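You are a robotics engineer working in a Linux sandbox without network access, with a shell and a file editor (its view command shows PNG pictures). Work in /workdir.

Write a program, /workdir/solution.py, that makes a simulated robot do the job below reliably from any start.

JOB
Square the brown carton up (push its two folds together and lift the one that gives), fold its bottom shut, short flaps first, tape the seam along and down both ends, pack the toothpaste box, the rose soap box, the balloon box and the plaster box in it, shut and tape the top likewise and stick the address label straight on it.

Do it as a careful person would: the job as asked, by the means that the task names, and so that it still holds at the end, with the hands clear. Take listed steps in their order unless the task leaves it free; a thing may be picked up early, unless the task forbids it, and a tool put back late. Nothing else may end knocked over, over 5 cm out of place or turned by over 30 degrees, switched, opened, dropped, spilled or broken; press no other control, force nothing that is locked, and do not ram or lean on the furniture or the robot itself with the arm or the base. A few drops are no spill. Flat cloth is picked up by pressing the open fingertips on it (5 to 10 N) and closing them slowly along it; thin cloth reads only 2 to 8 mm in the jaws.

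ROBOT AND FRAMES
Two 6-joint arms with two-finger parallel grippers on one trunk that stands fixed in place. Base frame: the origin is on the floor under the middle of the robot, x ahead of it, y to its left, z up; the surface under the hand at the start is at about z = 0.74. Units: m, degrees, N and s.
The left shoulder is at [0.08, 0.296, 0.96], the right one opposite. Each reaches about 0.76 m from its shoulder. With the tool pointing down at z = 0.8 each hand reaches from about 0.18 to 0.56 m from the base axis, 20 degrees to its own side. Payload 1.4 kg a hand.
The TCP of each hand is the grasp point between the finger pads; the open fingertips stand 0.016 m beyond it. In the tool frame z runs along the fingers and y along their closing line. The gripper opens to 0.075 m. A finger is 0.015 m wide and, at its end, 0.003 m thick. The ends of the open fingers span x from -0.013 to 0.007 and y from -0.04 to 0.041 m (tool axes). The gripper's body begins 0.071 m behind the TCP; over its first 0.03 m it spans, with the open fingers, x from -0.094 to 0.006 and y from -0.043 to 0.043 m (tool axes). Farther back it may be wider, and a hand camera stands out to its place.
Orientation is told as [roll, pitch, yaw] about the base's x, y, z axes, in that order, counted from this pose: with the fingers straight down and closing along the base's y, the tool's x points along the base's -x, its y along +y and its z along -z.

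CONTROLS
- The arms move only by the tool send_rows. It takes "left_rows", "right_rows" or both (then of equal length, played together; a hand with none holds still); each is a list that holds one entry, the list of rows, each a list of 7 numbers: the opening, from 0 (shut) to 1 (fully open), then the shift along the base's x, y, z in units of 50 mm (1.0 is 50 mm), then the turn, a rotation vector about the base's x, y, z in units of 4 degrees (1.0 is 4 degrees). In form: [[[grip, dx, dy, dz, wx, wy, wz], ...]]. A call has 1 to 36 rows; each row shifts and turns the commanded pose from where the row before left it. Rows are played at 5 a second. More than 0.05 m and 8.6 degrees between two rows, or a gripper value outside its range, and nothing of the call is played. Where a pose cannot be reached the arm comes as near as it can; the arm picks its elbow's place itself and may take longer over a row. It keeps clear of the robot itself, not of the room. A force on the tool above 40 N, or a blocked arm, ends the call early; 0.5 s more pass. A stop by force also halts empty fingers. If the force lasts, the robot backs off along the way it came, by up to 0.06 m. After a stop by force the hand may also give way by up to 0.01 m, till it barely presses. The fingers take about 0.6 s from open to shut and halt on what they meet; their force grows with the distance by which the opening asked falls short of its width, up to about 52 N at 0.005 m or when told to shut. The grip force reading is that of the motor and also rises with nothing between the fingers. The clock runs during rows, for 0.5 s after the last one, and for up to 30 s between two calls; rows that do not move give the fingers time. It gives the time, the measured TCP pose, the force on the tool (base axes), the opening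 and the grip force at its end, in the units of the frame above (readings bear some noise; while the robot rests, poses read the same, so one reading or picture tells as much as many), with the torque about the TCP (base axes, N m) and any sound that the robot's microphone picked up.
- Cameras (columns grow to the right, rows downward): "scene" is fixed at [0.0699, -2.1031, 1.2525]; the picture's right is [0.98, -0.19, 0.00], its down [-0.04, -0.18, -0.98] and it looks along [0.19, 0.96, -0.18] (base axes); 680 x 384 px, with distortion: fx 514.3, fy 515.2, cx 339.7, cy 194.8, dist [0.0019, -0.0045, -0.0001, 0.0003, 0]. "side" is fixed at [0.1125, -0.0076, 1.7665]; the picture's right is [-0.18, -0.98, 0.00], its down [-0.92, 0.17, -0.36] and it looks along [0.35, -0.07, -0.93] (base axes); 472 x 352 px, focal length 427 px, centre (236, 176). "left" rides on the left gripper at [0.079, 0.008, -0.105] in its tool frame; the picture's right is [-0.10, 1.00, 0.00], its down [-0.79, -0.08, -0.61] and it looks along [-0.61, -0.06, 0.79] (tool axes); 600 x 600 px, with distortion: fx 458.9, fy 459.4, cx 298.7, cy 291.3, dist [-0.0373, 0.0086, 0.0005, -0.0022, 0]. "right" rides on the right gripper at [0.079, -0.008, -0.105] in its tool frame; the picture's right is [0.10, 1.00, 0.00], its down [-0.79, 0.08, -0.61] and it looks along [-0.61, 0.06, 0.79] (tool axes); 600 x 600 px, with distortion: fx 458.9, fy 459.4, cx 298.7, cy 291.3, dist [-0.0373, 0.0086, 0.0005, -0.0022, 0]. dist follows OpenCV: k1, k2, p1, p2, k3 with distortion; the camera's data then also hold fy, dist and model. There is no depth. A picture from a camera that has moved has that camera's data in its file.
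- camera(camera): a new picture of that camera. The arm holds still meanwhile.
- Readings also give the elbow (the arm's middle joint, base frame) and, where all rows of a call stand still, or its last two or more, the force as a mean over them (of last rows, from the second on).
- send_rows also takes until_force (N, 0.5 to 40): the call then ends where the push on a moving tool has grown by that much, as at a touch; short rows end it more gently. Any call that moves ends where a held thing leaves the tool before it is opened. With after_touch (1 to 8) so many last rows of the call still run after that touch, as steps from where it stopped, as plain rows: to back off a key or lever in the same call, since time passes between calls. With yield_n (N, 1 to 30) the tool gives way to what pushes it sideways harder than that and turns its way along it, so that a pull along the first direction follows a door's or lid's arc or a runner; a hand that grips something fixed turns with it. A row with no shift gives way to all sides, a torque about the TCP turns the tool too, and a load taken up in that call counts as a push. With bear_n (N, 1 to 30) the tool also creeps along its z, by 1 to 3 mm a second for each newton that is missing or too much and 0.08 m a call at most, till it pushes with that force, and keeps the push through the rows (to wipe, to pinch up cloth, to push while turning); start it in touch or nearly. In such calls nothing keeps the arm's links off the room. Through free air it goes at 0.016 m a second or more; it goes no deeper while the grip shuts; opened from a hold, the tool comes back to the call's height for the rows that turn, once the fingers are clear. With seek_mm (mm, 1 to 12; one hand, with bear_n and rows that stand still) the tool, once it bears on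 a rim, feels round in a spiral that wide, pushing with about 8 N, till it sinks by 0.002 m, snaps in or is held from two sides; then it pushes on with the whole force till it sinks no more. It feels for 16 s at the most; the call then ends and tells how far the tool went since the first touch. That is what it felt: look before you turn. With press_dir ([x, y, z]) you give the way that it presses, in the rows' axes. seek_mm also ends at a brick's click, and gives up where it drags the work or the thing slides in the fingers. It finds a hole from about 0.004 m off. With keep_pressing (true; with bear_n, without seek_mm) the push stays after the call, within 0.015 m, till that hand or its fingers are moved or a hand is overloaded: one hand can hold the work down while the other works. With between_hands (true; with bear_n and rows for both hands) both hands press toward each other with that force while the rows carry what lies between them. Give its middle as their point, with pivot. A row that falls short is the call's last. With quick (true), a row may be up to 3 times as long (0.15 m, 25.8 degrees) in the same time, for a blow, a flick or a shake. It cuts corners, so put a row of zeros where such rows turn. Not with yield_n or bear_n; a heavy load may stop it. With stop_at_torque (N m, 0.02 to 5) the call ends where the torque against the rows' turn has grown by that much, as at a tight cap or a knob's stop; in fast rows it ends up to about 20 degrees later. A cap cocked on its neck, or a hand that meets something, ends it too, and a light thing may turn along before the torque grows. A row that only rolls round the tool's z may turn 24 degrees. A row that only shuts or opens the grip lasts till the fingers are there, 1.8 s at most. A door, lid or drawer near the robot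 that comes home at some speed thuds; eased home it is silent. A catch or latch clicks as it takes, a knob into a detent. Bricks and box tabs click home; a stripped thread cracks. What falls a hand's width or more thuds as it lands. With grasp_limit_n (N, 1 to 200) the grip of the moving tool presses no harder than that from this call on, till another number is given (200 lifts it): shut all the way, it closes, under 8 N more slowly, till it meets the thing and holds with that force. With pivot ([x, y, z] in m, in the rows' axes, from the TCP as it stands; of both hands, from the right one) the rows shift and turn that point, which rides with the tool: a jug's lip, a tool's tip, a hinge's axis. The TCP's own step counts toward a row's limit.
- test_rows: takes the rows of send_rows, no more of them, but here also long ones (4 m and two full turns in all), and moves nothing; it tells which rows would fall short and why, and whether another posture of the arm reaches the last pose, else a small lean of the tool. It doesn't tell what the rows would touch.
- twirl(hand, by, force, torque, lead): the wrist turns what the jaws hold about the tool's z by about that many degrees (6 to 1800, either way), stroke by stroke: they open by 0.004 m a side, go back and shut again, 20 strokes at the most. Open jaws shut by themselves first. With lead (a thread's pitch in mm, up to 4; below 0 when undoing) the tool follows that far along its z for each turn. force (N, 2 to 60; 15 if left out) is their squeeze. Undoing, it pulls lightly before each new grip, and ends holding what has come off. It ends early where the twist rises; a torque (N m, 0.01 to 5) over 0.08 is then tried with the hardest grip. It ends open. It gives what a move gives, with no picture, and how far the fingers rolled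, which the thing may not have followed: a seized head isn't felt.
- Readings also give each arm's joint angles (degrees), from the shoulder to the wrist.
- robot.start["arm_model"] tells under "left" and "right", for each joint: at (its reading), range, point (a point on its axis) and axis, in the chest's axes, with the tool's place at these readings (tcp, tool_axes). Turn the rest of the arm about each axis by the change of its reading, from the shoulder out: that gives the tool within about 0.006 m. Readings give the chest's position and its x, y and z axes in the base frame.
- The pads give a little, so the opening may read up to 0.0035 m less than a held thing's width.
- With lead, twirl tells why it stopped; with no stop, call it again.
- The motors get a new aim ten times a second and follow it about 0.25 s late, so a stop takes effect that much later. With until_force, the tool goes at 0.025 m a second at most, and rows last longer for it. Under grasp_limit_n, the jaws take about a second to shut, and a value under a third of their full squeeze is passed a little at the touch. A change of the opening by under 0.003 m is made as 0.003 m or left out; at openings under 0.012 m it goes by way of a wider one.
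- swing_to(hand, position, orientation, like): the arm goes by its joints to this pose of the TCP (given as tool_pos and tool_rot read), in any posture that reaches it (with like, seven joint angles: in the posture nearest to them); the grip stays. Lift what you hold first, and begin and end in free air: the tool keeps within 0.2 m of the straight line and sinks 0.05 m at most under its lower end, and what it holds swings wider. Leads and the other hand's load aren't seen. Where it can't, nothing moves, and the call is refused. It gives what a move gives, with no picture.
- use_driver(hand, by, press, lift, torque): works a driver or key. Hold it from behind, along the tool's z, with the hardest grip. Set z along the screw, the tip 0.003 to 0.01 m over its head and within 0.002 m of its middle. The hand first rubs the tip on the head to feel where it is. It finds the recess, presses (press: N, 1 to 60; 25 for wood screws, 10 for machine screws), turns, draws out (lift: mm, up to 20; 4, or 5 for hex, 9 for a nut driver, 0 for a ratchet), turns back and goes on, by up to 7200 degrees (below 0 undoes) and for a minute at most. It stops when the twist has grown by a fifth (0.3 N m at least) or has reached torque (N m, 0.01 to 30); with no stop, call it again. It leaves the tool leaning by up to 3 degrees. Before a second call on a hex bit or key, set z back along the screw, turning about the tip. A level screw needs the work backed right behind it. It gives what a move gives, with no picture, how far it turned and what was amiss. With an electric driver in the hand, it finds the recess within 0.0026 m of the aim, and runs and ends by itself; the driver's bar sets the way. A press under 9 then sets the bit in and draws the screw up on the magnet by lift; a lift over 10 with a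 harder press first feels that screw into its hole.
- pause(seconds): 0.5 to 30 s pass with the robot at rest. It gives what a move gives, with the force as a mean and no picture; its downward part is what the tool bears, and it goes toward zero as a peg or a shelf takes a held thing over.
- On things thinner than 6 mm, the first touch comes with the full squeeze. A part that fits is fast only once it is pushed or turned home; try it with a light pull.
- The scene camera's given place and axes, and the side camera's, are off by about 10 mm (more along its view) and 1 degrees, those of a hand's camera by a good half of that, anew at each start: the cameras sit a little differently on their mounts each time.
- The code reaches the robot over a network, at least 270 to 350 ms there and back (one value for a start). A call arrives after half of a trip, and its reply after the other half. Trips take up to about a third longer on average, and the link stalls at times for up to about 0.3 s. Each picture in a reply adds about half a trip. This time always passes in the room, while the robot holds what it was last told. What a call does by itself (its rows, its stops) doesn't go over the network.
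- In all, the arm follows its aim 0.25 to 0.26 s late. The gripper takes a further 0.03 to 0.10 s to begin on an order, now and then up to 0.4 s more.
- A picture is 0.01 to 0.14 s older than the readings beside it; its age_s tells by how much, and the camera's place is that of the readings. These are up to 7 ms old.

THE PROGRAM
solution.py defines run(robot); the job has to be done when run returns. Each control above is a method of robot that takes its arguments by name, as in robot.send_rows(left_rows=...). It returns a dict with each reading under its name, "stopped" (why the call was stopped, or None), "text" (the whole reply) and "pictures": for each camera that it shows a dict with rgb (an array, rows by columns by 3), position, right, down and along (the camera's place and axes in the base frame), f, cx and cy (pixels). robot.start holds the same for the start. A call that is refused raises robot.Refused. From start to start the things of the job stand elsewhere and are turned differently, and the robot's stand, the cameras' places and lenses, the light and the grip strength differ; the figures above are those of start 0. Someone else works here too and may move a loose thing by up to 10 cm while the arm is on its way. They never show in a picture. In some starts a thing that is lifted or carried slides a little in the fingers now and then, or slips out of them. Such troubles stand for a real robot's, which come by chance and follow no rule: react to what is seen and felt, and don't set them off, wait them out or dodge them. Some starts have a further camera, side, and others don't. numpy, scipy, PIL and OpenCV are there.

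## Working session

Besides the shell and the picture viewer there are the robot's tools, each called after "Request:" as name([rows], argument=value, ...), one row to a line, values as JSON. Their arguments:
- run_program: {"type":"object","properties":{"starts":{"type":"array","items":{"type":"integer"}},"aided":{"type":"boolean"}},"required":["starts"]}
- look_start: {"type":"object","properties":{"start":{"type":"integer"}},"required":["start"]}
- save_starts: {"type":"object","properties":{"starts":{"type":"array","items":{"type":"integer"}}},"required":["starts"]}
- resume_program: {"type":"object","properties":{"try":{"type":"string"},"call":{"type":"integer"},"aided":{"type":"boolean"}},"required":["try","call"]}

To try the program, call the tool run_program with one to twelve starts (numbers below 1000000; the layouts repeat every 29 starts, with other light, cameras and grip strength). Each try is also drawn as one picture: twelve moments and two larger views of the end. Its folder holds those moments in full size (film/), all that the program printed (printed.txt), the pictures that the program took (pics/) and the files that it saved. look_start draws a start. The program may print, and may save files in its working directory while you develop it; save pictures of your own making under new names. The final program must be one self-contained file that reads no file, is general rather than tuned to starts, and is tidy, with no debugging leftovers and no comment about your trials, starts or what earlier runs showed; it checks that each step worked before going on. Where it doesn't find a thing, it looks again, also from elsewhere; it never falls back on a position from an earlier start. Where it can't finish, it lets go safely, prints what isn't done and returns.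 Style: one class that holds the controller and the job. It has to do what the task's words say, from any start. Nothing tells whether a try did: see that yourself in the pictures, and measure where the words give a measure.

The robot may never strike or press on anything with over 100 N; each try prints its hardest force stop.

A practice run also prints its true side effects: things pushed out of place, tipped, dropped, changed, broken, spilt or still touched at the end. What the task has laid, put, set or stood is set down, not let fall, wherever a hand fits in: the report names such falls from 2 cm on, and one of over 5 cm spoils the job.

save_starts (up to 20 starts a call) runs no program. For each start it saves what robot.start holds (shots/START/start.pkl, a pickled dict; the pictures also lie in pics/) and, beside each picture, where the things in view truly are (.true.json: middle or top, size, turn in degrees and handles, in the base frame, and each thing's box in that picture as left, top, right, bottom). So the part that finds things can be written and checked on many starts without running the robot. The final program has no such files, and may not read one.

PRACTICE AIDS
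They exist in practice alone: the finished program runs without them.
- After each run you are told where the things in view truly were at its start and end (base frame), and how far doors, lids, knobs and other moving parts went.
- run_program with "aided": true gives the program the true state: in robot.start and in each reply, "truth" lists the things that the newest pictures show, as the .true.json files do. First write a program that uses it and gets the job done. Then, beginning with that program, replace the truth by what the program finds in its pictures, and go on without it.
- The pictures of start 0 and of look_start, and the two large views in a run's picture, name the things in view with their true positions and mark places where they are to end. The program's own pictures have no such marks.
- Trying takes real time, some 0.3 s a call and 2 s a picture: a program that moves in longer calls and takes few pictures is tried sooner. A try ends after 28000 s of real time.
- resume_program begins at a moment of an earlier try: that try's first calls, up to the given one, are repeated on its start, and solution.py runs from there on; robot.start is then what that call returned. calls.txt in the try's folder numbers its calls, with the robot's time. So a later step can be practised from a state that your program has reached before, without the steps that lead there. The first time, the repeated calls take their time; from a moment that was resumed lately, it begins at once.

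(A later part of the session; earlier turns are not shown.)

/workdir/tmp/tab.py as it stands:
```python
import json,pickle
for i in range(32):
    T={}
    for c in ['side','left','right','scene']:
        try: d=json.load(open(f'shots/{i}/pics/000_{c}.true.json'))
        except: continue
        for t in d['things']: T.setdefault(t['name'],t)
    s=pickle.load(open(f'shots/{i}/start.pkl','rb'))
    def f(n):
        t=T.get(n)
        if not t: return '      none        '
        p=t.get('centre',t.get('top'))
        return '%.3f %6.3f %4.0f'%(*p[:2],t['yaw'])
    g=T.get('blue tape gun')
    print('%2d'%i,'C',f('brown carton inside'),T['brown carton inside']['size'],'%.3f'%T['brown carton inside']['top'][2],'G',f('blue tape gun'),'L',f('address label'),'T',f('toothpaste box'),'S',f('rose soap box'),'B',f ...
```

```bash
cd /workdir && ls . dev tmp runs && cat dev/kin.py dev/lib.py
```

```text
.:
dev
mk.sh
mont.py
pics
runs
shots
solution.py
start0
tmp

dev:
cam.py
e1.py
e2.py
e3.py
e4.py
e5.py
e6.py
kin.py
lib.py

runs:
003_start0
004_start5
005_start3
006_start3
007_start3
008_start3
009_start22
010_start3
011_start3
012_start3

tmp:
a.png
b.png
g.py
m.png
tab.py
import numpy as np
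from scipy.spatial.transform import Rotation as Rot
R0=np.diag([-1.,1,-1])
def rot(r,p,y): return Rot.from_euler('xyz',[r,p,y],degrees=True).as_matrix()@R0
def rpy(R): return Rot.from_matrix(R@R0).as_euler('xyz',degrees=True)
def about(ax,deg):
    ax=np.array(ax,float); return Rot.from_rotvec(ax/np.linalg.norm(ax)*np.radians(deg)).as_matrix()
def unit(v): v=np.array(v,float); return v/np.linalg.norm(v)
def frame(z,x=None,y=None):
    z=unit(z)
    if x is not None:
        x=np.array(x,float); x=unit(x-z*(x@z)); y=np.cross(z,x)
    else:
        y=np.array(y,float); y=unit(y-z*(y@z)); x=np.cross(y,z)
    return np.column_stack([x,y,z])
LIM=np.array([[-148,173],[-88,118],[2,175],[-88,88],[2,178],[-118,118]],float)
def ik(h,p,R):
    """joint angles (deg) [yaw, shoulder, elbow, wpitch, wyaw, roll], margin (deg; <0 unreachable), link points"""
    sg=1 if h=='left' else -1
    B=np.array([0.06,0.3*sg,0.96])
    z=R[:,2]; W=np.asarray(p)-0.1664*z-0.044*R[:,0]
    d=W-B; az=np.arctan2(d[1],d[0]); er=np.array([np.cos(az),np.sin(az),0]); et=np.array([-er[1],er[0],0]); ez=np.array([0,0,1.])
    side=np.arcsin(np.clip(z@et,-1,1)); tp=np.arctan2(z@er,z@ez)
    if tp<-np.pi/2: tp+=2*np.pi
    a=np.sin(tp)*er+np.cos(tp)*ez
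    P5=W-0.074*a; S=B+0.02*er; v=P5-S; r,hh=v@er,v@ez; D=np.hypot(r,hh)
    l1,l2=0.264,0.2522; off=np.arctan2(0.06,0.245)
    c=(D*D-l1*l1-l2*l2)/(2*l1*l2); over=max(0,D-(l1+l2))
    e=np.arccos(np.clip(c,-1,1))
    q2=np.arctan2(r,hh)-np.arctan2(l2*np.sin(e),l1+l2*np.cos(e)); q4=e+off; q5=tp-q2-q4
    n=np.cross(et,a)   # in-plane normal
    x0=n; y0=np.cross(z,x0)
    roll=np.arctan2(R[:,0]@y0,R[:,0]@x0)
    q=np.degrees([-sg*az,q2,q4,q5,np.pi/2+sg*side,-sg*roll])
    m=min((q-LIM[:,0]).min(),(LIM[:,1]-q).min(),np.degrees(e)-8 if over==0 else -8-over*1000)
    E=S+l1*(np.sin(q2)*er+np.cos(q2)*ez)
    return q,m,(S,E,P5,W)

def fk(h,q):
    """TCP position, rotation, Jacobian (6x6, per radian)"""
    sg=1 if h=='left' else -1; q=np.radians(q); az=-sg*q[0]
    er=np.array([np.cos(az),np.sin(az),0]); et=np.array([-er[1],er[0],0]); ez=np.array([0,0,1.]); d=lambda t: np.sin(t)*er+np.cos(t)*ez
    B=np.array([0.06,0.3*sg,0.96]); S=B+0.02*er; E=S+0.264*d(q[1]); P5=E+0.2522*d(q[1]+q[2]-np.arctan2(0.06,0.245))
    a=d(q[1]+q[2]+q[3]); W=P5+0.074*a; n=np.cross(et,a); side=sg*(q[4]-np.pi/2); z=np.cos(side)*a+np.sin(side)*et
    roll=-sg*q[5]; x=np.cos(roll)*n+np.sin(roll)*np.cross(z,n); R=np.column_stack([x,np.cross(z,x),z]); p=W+0.1664*z+0.044*x
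    ax=[-sg*ez,et,et,et,sg*np.cross(a,et),-sg*z]; pt=[B,S,E,P5,W,W]
    return p,R,np.array([np.r_[np.cross(u,p-o),u] for u,o in zip(ax,pt)]).T
KP=np.array([300,400,400,14,12,11.])
def loaded(h,p,R,F,at=None):
    """command that makes the tool rest at (p,R) while it pushes with F at the point 'at'"""
    q=ik(h,p,R)[0]; J=fk(h,q)[2]; F=np.array(F,float); M=np.zeros(3) if at is None else np.cross(at-p,F)
    return fk(h,q+np.degrees(J.T@np.r_[F,M]/KP))[:2]
if __name__=='__main__':
    for h,p,r,j in [('left',[0.3132,0.2416,1.0173],[0.2,-0.1,0],[11.3,7.2,88.3,84.4,90.3,11.3]),('right',[0.2835,-0.4263,0.955],[-0.6,0,-0.2],[-25.0,5.3,104.7,69.8,90.5,-24.8]),('left',[0.4498,0.0505,1.0001],[-0.1,-34.7,-9.6],[35.8,22.1,77.1,49.0,104.4,22.0]),('right',[0.4736,-0.3789,0.8918],[0,-30,-80],[-4.8,29.4,87.9,53.8,119.0,72.8]),('left',[0.4993,0.2473,0.8503],[0,-50,32.3],[16.5,23.2,118.2,0,125.1,36.3])]:
        print(np.round(ik(h,p,rot(*r))[0],1),j)
        q=ik(h,p,rot(*r))[0]; P,R,J=fk(h,q); assert np.allclose(P,p,atol=1e-6) and np.allclose(R,rot(*r),atol=1e-6)
        for i in range(6):
            dq=np.zeros(6); dq[i]=1e-4; P2,R2,_=fk(h,q+dq); assert np.allclose(np.r_[P2-P,Rot.from_matrix(R2@R.T).as_rotvec()]/np.radians(1e-4),J[:,i],atol=1e-3),i
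import pickle, re, time
class Arm:
    dbg=False
    def __init__(s,robot):
        s.r=robot; s.last=robot.start; s.truth={}
        s.cmd={h:s.pose(h) for h in ('left','right')}
        s.g={h:min(1,s.last[h+'_gripper_width']/0.075) for h in ('left','right')}
        s.upd(robot.start)
    def upd(s,rep):
        for t in rep.get('truth') or []: s.truth[t['name']]=t
        s.fresh=[t['name'] for t in rep.get('truth') or []]
    def pose(s,h): return np.array(s.last[h+'_tool_pos']), rot(*s.last[h+'_tool_rot'])
    def force(s,h): return np.array(s.last[h+'_force'])
    def play(s,paths,tag='',**kw):
        """paths: hand -> list of (p,R,g), equal lengths"""
        n=len(next(iter(paths.values())))
        for i in range(0,n,36):
            a={}
            for h,P in paths.items():
                p0,Ra=s.cmd[h]; rows=[]
                for p,R,g in P[i:i+36]:
                    if ik(h,p,R)[1]<0: print('  !! unreachable',h,np.round(p,3),np.round(rpy(R)),np.round(ik(h,p,R)[0]))
                    rows.append([float(g),*map(float,(p-p0)/0.05),*map(float,Rot.from_matrix(R@Ra.T).as_rotvec(degrees=True)/4)]); p0,Ra=p,R
                a[h+'_rows']=[rows]; s.cmd[h]=(p0,Ra); s.g[h]=g
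            rep=s.r.send_rows(**a,**kw); s.last=rep; s.upd(rep)
            if rep['stopped']:
                for h in paths: s.cmd[h]=s.pose(h)
                break
        for h in paths:
            q,Rq=s.pose(h); p,R=s.cmd[h]
            print(f"{rep['clock']:.1f} {tag} {h[0]} at",np.round(q,4),np.round(rpy(Rq)).astype(int),'err',np.round((q-p)*1000,1),'F',rep[h+'_force'],'w',rep[h+'_gripper_width'])
            if s.dbg and not rep['stopped']:
                qm=np.delete(rep[h+'_joint angles'],2); print('      dq',np.round(ik(h,p,R)[0]-ik(h,q,Rq)[0],1),'tau',np.round(-fk(h,qm)[2].T@np.r_[rep[h+'_force'],rep[h+'_wrist_torque']],2))
        if rep['stopped']: print('   STOP',rep['stopped'][:150])
        for l in rep['text'].split('\n'):
            if not re.match(r"(clock|left_|right_|chest|left joints|right joints|stopped)",l): print('   >>',l[:300])
        return rep
    def go(s,left=None,right=None,v=0.03,w=8,tag='',n=None,**kw):
        """each: (p,R,g) or list of them; None entries keep the present value"""
        T={h:(t if isinstance(t,list) else [t]) for h,t in (('left',left),('right',right)) if t is not None}
        cur={h:(*s.cmd[h],s.g[h]) for h in T}; paths={h:[] for h in T}
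        for k in range(max(len(t) for t in T.values())):
            seg={}; m=n or 1
            for h in T:
                t=list(T[h][min(k,len(T[h])-1)])+[None,None]
                p=cur[h][0] if t[0] is None else np.array(t[0],float); R=cur[h][1] if t[1] is None else t[1]; g=cur[h][2] if t[2] is None else t[2]
                wv=Rot.from_matrix(R@cur[h][1].T).as_rotvec(); seg[h]=(p,R,g,wv)
                m=max(m,int(np.ceil(np.linalg.norm(p-cur[h][0])/v-1e-6)),int(np.ceil(np.degrees(np.linalg.norm(wv))/w-1e-6)))
            for h in T:
                p,R,g,wv=seg[h]
                for i in range(1,m+1): paths[h].append((cur[h][0]+(p-cur[h][0])*i/m,Rot.from_rotvec(wv*i/m).as_matrix()@cur[h][1],g))
                cur[h]=(p,R,g)
        return s.play(paths,tag,**kw)
    def pic(s,*cs):
        for c in cs:
            rep=s.r.camera(camera=c); s.upd(rep)
        return rep['pictures'][c]
    def tr(s,*keys):
        out=[]
        for n in s.fresh:
            t=s.truth[n]
            if any(k in n for k in keys):
                m=n.replace('brown carton','C')
                out.append(f"{m}:{t['now']:.1f}" if 'now' in t else f"{m}:{t.get('centre',t.get('top'))} y{t.get('yaw')} t{t.get('tilt')}")
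        print('   T',' | '.join(out))
```

```bash
cd /workdir && cat dev/e5.py && echo ------- && cat dev/e6.py && cat dev/cam.py && cat mk.sh mont.py
```

```text
def run(robot):
    c=Arm(robot); c.pic('side'); c.tr('wall')
    t=c.truth['brown carton inside']; a=np.radians(t['yaw']+180); u=np.array([np.cos(a),np.sin(a),0]); ez=np.array([0,0,1.]); v=np.cross(u,ez)
    O=np.array(t['top'])+0.045*v; O[2]=0.74
    P=lambda U,V,Z: O+U*u+V*v+Z*ez
    yaw=t['yaw']+90
    def tip(h,p,R,F=0,D=0):
        a,b=loaded(h,p-0.016*R[:,2],R,F*u*(1 if h=='right' else -1)-D*ez,p); return a,b,0
    def zt(h): p,R=c.pose(h); return (p+0.016*R[:,2])[2]-0.74
    RL=lambda r: about(v,-r)@rot(0,-15,yaw); RR=lambda r: about(v,r)@rot(0,-15,yaw)
    rl,rr=20,2
    c.go(left=tip('left',P(0.135,-0.01,0.08),RL(rl)),right=tip('right',P(-0.305,-0.01,0.08),RR(rr)))
    c.go(left=tip('left',P(0.135,-0.01,0.015),RL(rl)),right=tip('right',P(-0.305,-0.01,0.015),RR(rr)))
    c.go(left=tip('left',P(0.135,-0.01,-0.01),RL(rl)),until_force=5,v=0.003); zl=zt('left')
    c.go(right=tip('right',P(-0.305,-0.01,-0.01),RR(rr)),until_force=5,v=0.003); zr=zt('right'); print(zl,zr)
    c.go(left=tip('left',P(0.126,-0.01,zl),RL(rl),0,0),right=tip('right',P(-0.296,-0.01,zr),RR(rr),0,0),v=0.01)
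    for F in (8,18):
        c.go(left=tip('left',P(0.123,-0.01,zl),RL(rl),F,6),right=tip('right',P(-0.293,-0.01,zr),RR(rr),F,0),v=0.008,w=3,tag=f'F{F}'); c.tr('right wall')
    for th,F in ((6,18),(12,14),(20,8),(30,5),(45,3),(60,2),(75,1.5),(90,1.5),(100,1.5)):
        r=np.radians(th); k=min(1,th/80)
        c.go(left=tip('left',P(0.123,-0.01,zl),RL(rl+20*k*k),F,6),right=tip('right',P(-0.124-0.17*np.cos(r),-0.01,zr+0.17*np.sin(r)-0.006-0.02*k*k),RR(rr+28*k*k),F),v=0.008,w=3,tag=f'th{th}'); c.tr('right wall','inside')
        if th in (45,90): c.pic('side')
    c.pic('right','left','side')
    c.go(right=tip('right',P(-0.20,-0.01,0.15),RR(30)),v=0.008); c.tr('right wall','inside')
    c.go(right=tip('right',P(-0.29,-0.01,0.16),RR(30)),v=0.008); c.tr('right wall','inside')
    for i in range(3): c.upd(robot.pause(seconds=10)); c.tr('right wall','inside')
    c.pic('side','scene'); c.tr('carton')
-------
def square(c,robot,top):
    c.pic('side')
    t=c.truth['brown carton inside']; a=np.radians(t['yaw']+180); u=np.array([np.cos(a),np.sin(a),0]); ez=np.array([0,0,1.]); v=np.cross(u,ez)
    O=np.array(t['top'])+0.045*v; O[2]=0.74
    P=lambda U,V,Z: O+U*u+V*v+Z*ez
    yaw=t['yaw']+90
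    def tip(h,p,R,F=0,D=0):
        a,b=loaded(h,p-0.016*R[:,2],R,F*u*(1 if h=='right' else -1)-D*ez,p); return a,b,0
    def zt(h): p,R=c.pose(h); return (p+0.016*R[:,2])[2]-0.74
    RL=lambda r: about(v,-r)@rot(0,-15,yaw); RR=lambda r: about(v,r)@rot(0,-15,yaw)
    rl,rr=20,2
    c.go(left=tip('left',P(0.135,-0.01,0.08),RL(rl)),right=tip('right',P(-0.305,-0.01,0.08),RR(rr)))
    c.go(left=tip('left',P(0.135,-0.01,0.015),RL(rl)),right=tip('right',P(-0.305,-0.01,0.015),RR(rr)))
    c.go(left=tip('left',P(0.135,-0.01,-0.01),RL(rl)),until_force=5,v=0.003); zl=zt('left')
    c.go(right=tip('right',P(-0.305,-0.01,-0.01),RR(rr)),until_force=5,v=0.003); zr=zt('right'); print(zl,zr)
    c.go(left=tip('left',P(0.126,-0.01,zl),RL(rl),0,0),right=tip('right',P(-0.296,-0.01,zr),RR(rr),0,0),v=0.01)
    for F in (8,18):
        c.go(left=tip('left',P(0.123,-0.01,zl),RL(rl),F,4),right=tip('right',P(-0.293,-0.01,zr),RR(rr),F,0),v=0.008,w=3,tag=f'F{F}'); c.tr('right wall')
    for th,F in ((6,18),(12,16),(20,13),(30,9),(45,6),(60,4),(75,3),(90,2),(105,1.5),(115,1)):
        r=np.radians(th); k=min(1,th/90); sh=0.11*(1-np.cos(min(r,np.pi/2)))
        dz=0.006+0.006*k
        c.go(left=tip('left',P(0.123-sh,-0.01,zl),RL(rl+max(0,th-45)*0.5),F,3),right=tip('right',P(-0.124-0.17*np.cos(r)-sh-0.012*k,-0.01,zr+0.17*np.sin(r)-dz),RR(rr-22*k),F,F*np.sin(r)*0.17/(0.24+0.17*np.cos(r))),v=0.008,w=3,tag=f'th{th}'); c.tr('right wall','inside')
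        if th in (90,115): c.pic('side','left')
    c.go(left=[tip('left',P(0.09,-0.01,zl+0.01),RL(50)),tip('left',P(0.12,-0.01,0.1),RL(30)),tip('left',P(0.2,-0.01,0.2),RL(10))]); c.tr('right wall','inside')
    for th in top:
        r=np.radians(th)
        c.go(right=tip('right',P(-0.124-0.17*np.cos(r)-sh-0.012,-0.01,zr+0.17*np.sin(r)-dz),RR(rr-22),0,2),v=0.008,w=3,tag=f'th{th}'); c.tr('right wall','inside')
    c.go(right=[tip('right',P(-0.124-0.17*np.cos(r)-sh-0.012,-0.01,zr+0.17*np.sin(r)-dz),RR(rr-22)) for r in np.radians([140,120,100,80])],v=0.01); c.tr('right wall','inside')
    c.go(right=tip('right',P(-0.3,-0.01,0.22),RR(10))); c.tr('right wall','inside')
    return P,u,v
def run(robot):
    c=Arm(robot); square(c,robot,(130,140,150))
    c.pic('side','scene'); c.tr('carton')
import json, numpy as np, cv2
from PIL import Image
def load(f):
    d=json.load(open(f.replace('.png','.json'))); d['rgb']=np.array(Image.open(f).convert('RGB')); return d
def proj(c,P):
    Q=(np.asarray(P,float)-c['position'])@np.array([c['right'],c['down'],c['along']]).T
    x=Q[...,0]/Q[...,2]; y=Q[...,1]/Q[...,2]; k1,k2,p1,p2,k3=c.get('dist',[0]*5); r=x*x+y*y; k=1+k1*r+k2*r*r+k3*r**3
    return np.stack([c['f']*(x*k+2*p1*x*y+p2*(r+2*x*x))+c['cx'],c.get('fy',c['f'])*(y*k+p1*(r+2*y*y)+2*p2*x*y)+c['cy']],-1)
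def ray(c,uv):
    K=np.array([[c['f'],0,c['cx']],[0,c.get('fy',c['f']),c['cy']],[0,0,1]]); uv=np.array(uv,float)
    n=cv2.undistortPoints(uv.reshape(-1,1,2),K,np.array(c.get('dist',[0]*5),float)).reshape(-1,2)
    return (np.c_[n,np.ones(len(n))]@np.array([c['right'],c['down'],c['along']])).reshape(uv.shape[:-1]+(3,))
def onz(c,uv,z):
    d=ray(c,uv); p=np.array(c['position']); return p+d*((z-p[2])/d[...,2])[...,None]
def ortho(c,O,a,b,ra,rb,res,grid=0.01):
    A,B=np.meshgrid(np.arange(ra[0],ra[1],res),np.arange(rb[0],rb[1],res))
    uv=proj(c,np.array(O)+A[...,None]*np.array(a)+B[...,None]*np.array(b)).astype(np.float32)
    im=cv2.remap(c['rgb'],uv[...,0],uv[...,1],cv2.INTER_CUBIC)
    if grid:
        o=im.copy()
        for v in np.arange(np.ceil(ra[0]/grid),ra[1]/grid):
            x=int(round((v*grid-ra[0])/res)); cv2.line(o,(x,0),(x,im.shape[0]),(255,0,0) if v%5==0 else (0,200,255),1)
        for v in np.arange(np.ceil(rb[0]/grid),rb[1]/grid):
            y=int(round((v*grid-rb[0])/res)); cv2.line(o,(0,y),(im.shape[1],y),(255,0,0) if v%5==0 else (0,200,255),1)
        im=cv2.addWeighted(im,.7,o,.3,0)
    return im
#!/bin/bash
cat /workdir/dev/kin.py | sed '/^if __name__/,$d' > /workdir/solution.py; cat /workdir/dev/lib.py "$@" >> /workdir/solution.py
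#!/usr/bin/env python3
# usage: mont.py cols size files...  (hand pictures are turned by 180 deg) -> tmp/m.png
import sys
from PIL import Image, ImageDraw
cols=int(sys.argv[1]); size=int(sys.argv[2]); fs=sys.argv[3:]
ims=[]
for f in fs:
    im=Image.open(f).convert('RGB')
    b=f.split('/')[-1]
    if ('_left' in b or '_right' in b) and im.size[0]==im.size[1]: im=im.rotate(180)
    k=size/im.size[0]; im=im.resize((size,int(im.size[1]*k)),Image.LANCZOS)
    ImageDraw.Draw(im).text((3,3),b,fill=(255,0,0)); ims.append(im)
rows=[ims[i:i+cols] for i in range(0,len(ims),cols)]
W=Image.new('RGB',(size*cols,sum(max(i.size[1] for i in r) for r in rows))); y=0
for r in rows:
    for j,im in enumerate(r): W.paste(im,(j*size,y))
    y+=max(i.size[1] for i in r)
W.save('/workdir/tmp/m.png')
```

View /workdir/start0/pics/000_side.png

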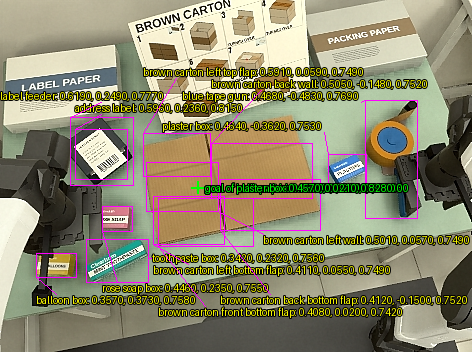

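```bash
cd /workdir && python3 tmp/tab.py | head -70; ls runs/011_start3 runs/011_start3/pics; cat runs/011_start3/printed.txt | tail -50 | cut -c1-400
```

```text
 0 C 0.457  0.021  -89 [0.228, 0.158] 0.828 G 0.468 -0.483  -14 L 0.596  0.236  -59 T 0.342  0.232  -73 S 0.446  0.235 -101 B 0.357  0.373 -102 P 0.464 -0.362  -76 4 [0.0002, 0.0, 0.96]
 1 C 0.472  0.099  -81 [0.228, 0.158] 0.828 G       none         L 0.617  0.338  -95 T 0.383  0.313   67 S 0.494  0.371  114 B 0.538  0.529  -38 P 0.380 -0.240  -81 4 [0.0001, 0.0001, 0.9601]
 2 C 0.466  0.114  -91 [0.228, 0.158] 0.828 G       none         L 0.713  0.321  -80 T 0.421  0.342   71 S 0.598  0.325  151 B 0.571  0.468   32 P 0.428 -0.280 -104 4 [0.0, 0.0, 0.9599]
 3 C 0.405 -0.005  -90 [0.228, 0.158] 0.828 G 0.484 -0.441   10 L 0.535  0.240  -90 T 0.310  0.191  104 S 0.419  0.245  168 B 0.351  0.367  138 P 0.335 -0.370  -93 4 [-0.0002, -0.0, 0.9601]
 4 C 0.354  0.019  -64 [0.228, 0.158] 0.828 G       none         L 0.483  0.313  -83 T 0.337  0.421  -96 S 0.345  0.218    1 B 0.452  0.486  155 P 0.321 -0.291 -101 4 [-0.0001, -0.0002, 0.96]
 5 C 0.362  0.165 -103 [0.228, 0.158] 0.828 G 0.431 -0.262   -3 L 0.523  0.413  -62 T 0.286  0.405  -92 S 0.376  0.393  177 B 0.361  0.525  101 P 0.300 -0.200  -98 4 [0.0001, 0.0, 0.96]
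 6 C 0.405  0.145  -90 [0.228, 0.158] 0.828 G       none         L 0.535  0.390  -90 T 0.296  0.422   78 S 0.410  0.345  -93 B 0.415  0.499   -8 P 0.335 -0.220  -93 4 [-0.0001, 0.0001, 0.9601]
 7 C 0.458  0.107 -113 [0.228, 0.158] 0.828 G       none         L 0.465  0.331  -98 T 0.356  0.324 -120 S 0.399  0.479  108 B 0.550  0.483  -98 P 0.330 -0.270  -87 4 [-0.0002, 0.0001, 0.9599]
 8 C 0.400  0.011  -82 [0.228, 0.158] 0.828 G 0.550 -0.422   10 L 0.648  0.271  -83 T 0.446  0.279  -99 S 0.543  0.250 -103 B 0.565  0.457  -58 P 0.425 -0.320  -87 4 [-0.0001, -0.0002, 0.9601]
 9 C 0.391  0.033  -76 [0.228, 0.158] 0.828 G       none         L 0.603  0.273  -94 T 0.382  0.448   45 S 0.476  0.243 -157 B 0.502  0.429  176 P 0.443 -0.361  -83 4 [0.0001, 0.0002, 0.9601]
10 C 0.438  0.144  -85 [0.228, 0.158] 0.828 G       none         L 0.651  0.356  -95 T 0.410  0.369  103 S 0.519  0.344  -51 B 0.436  0.506  -56 P 0.471 -0.193  -78 4 [0.0001, 0.0001, 0.9601]
11 C 0.428  0.143  -72 [0.228, 0.158] 0.828 G       none         L 0.694  0.359 -114 T 0.441  0.538 -126 S 0.527  0.372  -98 B 0.685  0.500   23 P 0.529 -0.199 -103 4 [-0.0, 0.0001, 0.9599]
12 C 0.439  0.001  -73 [0.228, 0.158] 0.828 G       none         L 0.586  0.280 -104 T 0.404  0.384  -63 S 0.416  0.255  -99 B 0.322  0.194  -31 P 0.380 -0.291  -79 4 [0.0, 0.0, 0.9599]
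13 C 0.378 -0.037  -73 [0.228, 0.158] 0.828 G       none         L 0.605  0.196 -119 T 0.369  0.267    5 S 0.380  0.180 -104 B 0.411  0.372   79 P 0.323 -0.380  -73 4 [0.0001, -0.0001, 0.9599]
14 C 0.401  0.120  -95 [0.228, 0.158] 0.828 G       none         L 0.490  0.421  -97 T 0.283  0.354  -90 S 0.363  0.302 -176 B 0.361  0.451   78 P 0.328 -0.231  -86 4 [0.0001, 0.0001, 0.9601]
15 C 0.392  0.087  -92 [0.228, 0.158] 0.828 G       none         L 0.577  0.325  -71 T 0.370  0.298  -88 S 0.462  0.295  -83 B 0.615  0.505 -173 P 0.400 -0.263  -94 4 [-0.0001, 0.0, 0.96]
16 C 0.419 -0.064  -78 [0.228, 0.158] 0.828 G       none         L 0.498  0.211  -77 T 0.290  0.231 -101 S 0.281  0.093 -126 B 0.396  0.215    3 P 0.312 -0.293  -99 4 [0.0, -0.0002, 0.9599]
17 C 0.413 -0.020 -106 [0.228, 0.158] 0.828 G       none         L 0.526  0.276  -82 T 0.317  0.279 -104 S 0.414  0.171   90 B 0.426  0.287  -98 P 0.377 -0.353 -103 4 [-0.0001, 0.0, 0.96]
18 C 0.483  0.112 -111 [0.228, 0.158] 0.828 G       none         L 0.623  0.345  -94 T 0.377  0.254 -104 S 0.471  0.326  -89 B 0.426  0.517 -173 P 0.366 -0.268  -85 4 [0.0, 0.0001, 0.9602]
19 C 0.427 -0.018  -70 [0.228, 0.158] 0.828 G       none         L 0.651  0.255 -116 T 0.395  0.281   82 S 0.488  0.216  -89 B 0.496  0.380   58 P 0.404 -0.343  -90 4 [-0.0001, -0.0, 0.96]
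20 C 0.477  0.078  -96 [0.228, 0.158] 0.828 G       none         L 0.555  0.299  -56 T 0.453  0.426  -92 S 0.356  0.263  -94 B 0.352  0.421  -65 P 0.323 -0.295 -102 4 [0.0, -0.0002, 0.96]
21 C 0.416  0.146  -87 [0.228, 0.158] 0.828 G       none         L 0.520  0.413 -124 T 0.317  0.370  -83 S 0.399  0.378  -96 B 0.403  0.576 -132 P 0.342 -0.210  -98 4 [-0.0001, 0.0001, 0.9601]
22 C 0.455 -0.005  -90 [0.228, 0.158] 0.828 G       none         L 0.585  0.240  -90 T 0.582  0.357  169 S 0.357  0.295   70 B 0.464  0.255  122 P 0.385 -0.370  -93 4 [-0.0001, -0.0001, 0.96]
23 C 0.474  0.136  -95 [0.228, 0.158] 0.828 G       none         L 0.643  0.371  -83 T 0.374  0.433  -86 S 0.498  0.342  143 B 0.504  0.460 -116 P 0.394 -0.240  -64 4 [-0.0, -0.0001, 0.96]
24 C 0.457 -0.038  -70 [0.228, 0.158] 0.828 G       none         L 0.600  0.203  -58 T 0.392  0.373 -101 S 0.427  0.182  -45 B 0.504  0.385   14 P 0.389 -0.332  -61 4 [-0.0002, -0.0001, 0.9599]
25 C 0.405  0.145  -90 [0.228, 0.158] 0.828 G 0.484 -0.291   10 L 0.535  0.390  -90 T 0.327  0.349  -66 S 0.440  0.387  163 B 0.442  0.481   78 P 0.335 -0.220  -93 4 [0.0, 0.0001, 0.9598]
26 C 0.476 -0.012  -97 [0.228, 0.158] 0.828 G       none         L 0.585  0.240  -90 T 0.380  0.240  -87 S 0.459  0.203   80 B 0.520  0.356   16 P 0.385 -0.370  -93 4 [-0.0, 0.0, 0.9601]
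27 C 0.457  0.014  -87 [0.228, 0.158] 0.828 G       none         L 0.644  0.261  -73 T 0.413  0.241  -98 S 0.487  0.258   96 B 0.518  0.399  -23 P 0.422 -0.319  -76 4 [-0.0, -0.0, 0.9601]
28 C 0.475  0.177  -87 [0.228, 0.158] 0.828 G       none         L 0.674  0.392 -124 T 0.421  0.396  -83 S 0.528  0.432   -9 B 0.438  0.533 -107 P 0.424 -0.157  -97 4 [-0.0, 0.0, 0.96]
29 C 0.457  0.021  -89 [0.228, 0.158] 0.828 G       none         L 0.596  0.235  -59 T 0.342  0.232  -73 S 0.446  0.234 -101 B 0.358  0.373 -102 P 0.464 -0.362  -76 4 [-0.0, -0.0001, 0.9599]
30 C 0.472  0.099  -81 [0.228, 0.158] 0.828 G       none         L 0.617  0.338  -95 T 0.383  0.313   67 S 0.494  0.371  114 B 0.538  0.529  -38 P 0.380 -0.240  -81 4 [-0.0001, 0.0001, 0.9599]
31 C 0.466  0.114  -91 [0.228, 0.158] 0.828 G       none         L 0.713  0.321  -80 T 0.421  0.342   71 S 0.598  0.325  151 B 0.571  0.468   32 P 0.428 -0.280 -104 4 [-0.0, 0.0001, 0.9601]
runs/011_start3:
calls.txt
film
film.png
pics
printed.txt
solution.py

runs/011_start3/pics:
000_left.json
000_left.png
000_right.json
000_right.png
000_scene.json
000_scene.png
000_side.json
000_side.png
001_side.json
001_side.png
018_side.json
018_side.png
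023_side.json
023_side.png
025_right.json
025_right.png
026_left.json
026_left.png
027_side.json
027_side.png
037_side.json
037_side.png
038_scene.json
038_scene.png
0.0011870822620780874 -0.002259750814701089
11.8  l at [0.4357 0.1264 0.7555] [-21 -14   5] err [-0.2  0.1 -0.2] F [-0.7, 0.7, 0.8] w 0.0
11.8  r at [ 0.4348 -0.3064  0.7527] [  1 -15   0] err [-1.1 -4.9 -0.5] F [-2.7, -2.5, 5.3] w 0.0
13.5 F8 l at [0.4325 0.1202 0.756 ] [-22 -13   5] err [ 0.7 13.6 -3.5] F [0.2, 6.9, 3.3] w 0.0
13.5 F8 r at [ 0.4359 -0.2938  0.754 ] [  3 -15   0] err [  1.1 -20.6  -1.2] F [0.8, -8.4, 0.4] w 0.0
   T C right wall:2.0
15.1 F18 l at [0.4319 0.1174 0.7571] [-22 -14   4] err [  0.4  38.2 -16.9] F [1.0, 18.3, 6.3] w 0.0
15.1 F18 r at [ 0.4361 -0.291   0.7535] [  4 -15   0] err [  4.1 -48.7  -8. ] F [2.1, -18.3, 1.7] w 0.0
   T C right wall:2.0
16.4 th6 l at [0.4323 0.118  0.7569] [-22 -14   4] err [  0.9  38.7 -17.1] F [0.3, 15.5, 5.5] w 0.0
16.4 th6 r at [ 0.4371 -0.2906  0.7639] [  4 -15   0] err [  5.2 -48.1  -9.4] F [0.3, -15.1, 0.1] w 0.0
   T C inside:[0.406, -0.003, 0.828] y-90.0 tNone | C right wall:5.4
17.8 th12 l at [0.4321 0.1191 0.7563] [-22 -13   4] err [  0.4  28.8 -11.6] F [-0.6, 12.0, 5.7] w 0.0
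17.8 th12 r at [ 0.4378 -0.2892  0.7813] [  5 -15   0] err [  4.5 -37.1  -6.5] F [-0.8, -11.7, 0.2] w 0.0
   T C inside:[0.406, -0.003, 0.828] y-90.0 tNone | C right wall:11.4
19.2 th20 l at [0.4326 0.1213 0.7556] [-22 -13   5] err [ 1.  13.7 -3.8] F [-1.2, 5.4, 3.8] w 0.0
19.2 th20 r at [ 0.4382 -0.288   0.8028] [  4 -15  -1] err [  3.4 -23.4  -4. ] F [1.6, -8.0, -0.1] w 0.0
   T C inside:[0.406, 0.002, 0.834] y-90.0 tNone | C right wall:12.1
20.8 th30 l at [0.4324 0.1228 0.755 ] [-24 -13   6] err [ 1.3  5.8 -0.3] F [0.5, 2.4, 2.7] w 0.0
20.8 th30 r at [ 0.4382 -0.2848  0.8266] [  5 -15   0] err [  2.9 -22.6  -4.6] F [0.2, -7.4, 0.2] w 0.0
   T C inside:[0.406, 0.007, 0.841] y-90.0 tNone | C right wall:11.9
22.7 th45 l at [0.4327 0.1257 0.7545] [-26 -13   6] err [1.9 1.3 2.5] F [-1.0, 2.6, 4.9] w 0.0
22.7 th45 r at [ 0.4396 -0.2711  0.8571] [  6 -16  -1] err [  4.1 -28.2  -5.5] F [0.3, -7.8, 1.5] w 0.0
   T C inside:[0.407, 0.01, 0.843] y-90.0 tNone | C right wall:21.0
25.2 th60 l at [0.4325 0.1308 0.7535] [-29 -14   5] err [1.7 1.7 4.2] F [-12.7, -0.2, 18.8] w 0.0
25.2 th60 r at [ 0.4396 -0.2315  0.8804] [ 15 -16  -4] err [  4.1 -18.6  -3.8] F [0.5, -8.3, 6.9] w 0.0
   T C inside:[0.406, -0.001, 0.829] y-89.0 tNone | C right wall:52.0
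27.0 th75 l at [0.4301 0.1248 0.7596] [-39 -13   6] err [-1.2 -7.6 13.2] F [-21.9, 0.2, 32.7] w 0.0
27.0 th75 r at [ 0.436  -0.1812  0.8899] [ 27 -14  -7] err [ 0.5 -5.1 -4. ] F [0.3, -1.2, -0.4] w 0.0
   T C inside:[0.404, -0.016, 0.836] y-89.0 tNone | C right wall:78.1
28.5 th90 l at [0.4308 0.1222 0.7662] [-41 -14   5] err [0. 0. 0.] F [-10.9, 1.7, 13.7] w 0.0007
28.5 th90 r at [ 0.4362 -0.1737  0.8886] [ 27 -14  -7] err [0. 0. 0.] F [1.1, -1.0, 0.9] w 0.0
   STOP stopped in row 3 (left hand): the force on the tool passed its limit at 44 N (the readings are from after the stop); the commanded pose is now the mea
   >> stops so far: 1, the hardest at 44 N
   T C inside:[0.404, -0.018, 0.838] y-90.0 tNone | C right wall:81.5
31.2 th100 l at [0.4295 0.1221 0.7668] [-42 -14   4] err [0. 0. 0.] F [-10.1, 3.0, 15.1] w 0.0026
31.2 th100 r at [ 0.4339 -0.1317  0.8917] [ 29 -13  -7] err [0. 0. 0.] F [0.6, -1.4, -0.1] w 0.0
   STOP stopped in row 8 (left hand): the force on the tool passed its limit at 46 N (the readings are from after the stop); the commanded pose is now the mea
   >> stops so far: 2, the hardest at 46 N
   T C inside:[0.402, -0.018, 0.841] y-90.0 tNone | C right wall:100.5
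35.6  r at [ 0.4363 -0.2118  0.9038] [ 31 -13  -8] err [0.4 0.9 0.4] F [-2.9, 0.1, -1.4] w 0.0
   >> stops so far: 2, the hardest at 46 N
   T C inside:[0.406, -0.011, 0.85] y-92.0 tNone | C right wall:65.1
38.9  r at [ 0.436  -0.3021  0.915 ] [ 31 -13  -8] err [0.1 0.6 1.6] F [-1.2, 0.3, 0.2] w 0.0
   >> stops so far: 2, the hardest at 46 N
   T C inside:[0.4, -0.012, 0.828] y-88.0 tNone | C right wall:36.1
   T C inside:[0.4, -0.012, 0.828] y-88.0 tNone | C right wall:36.1
   T C inside:[0.4, -0.012, 0.828] y-88.0 tNone | C right wall:36.1
   T C inside:[0.4, -0.012, 0.828] y-88.0 tNone | C right wall:36.1
   T C:[0.444, -0.01, 0.742] y-88.0 t0 | C inside:[0.4, -0.012, 0.828] y-88.0 tNone | C left wall:36.1 | C left bottom flap:0.0 | C left top flap:0.0 | C front bottom flap:0.4 | C right wall:36.1 | C front top flap:0.5 | C back wall:143.9 | C right bottom flap:-0.0
```

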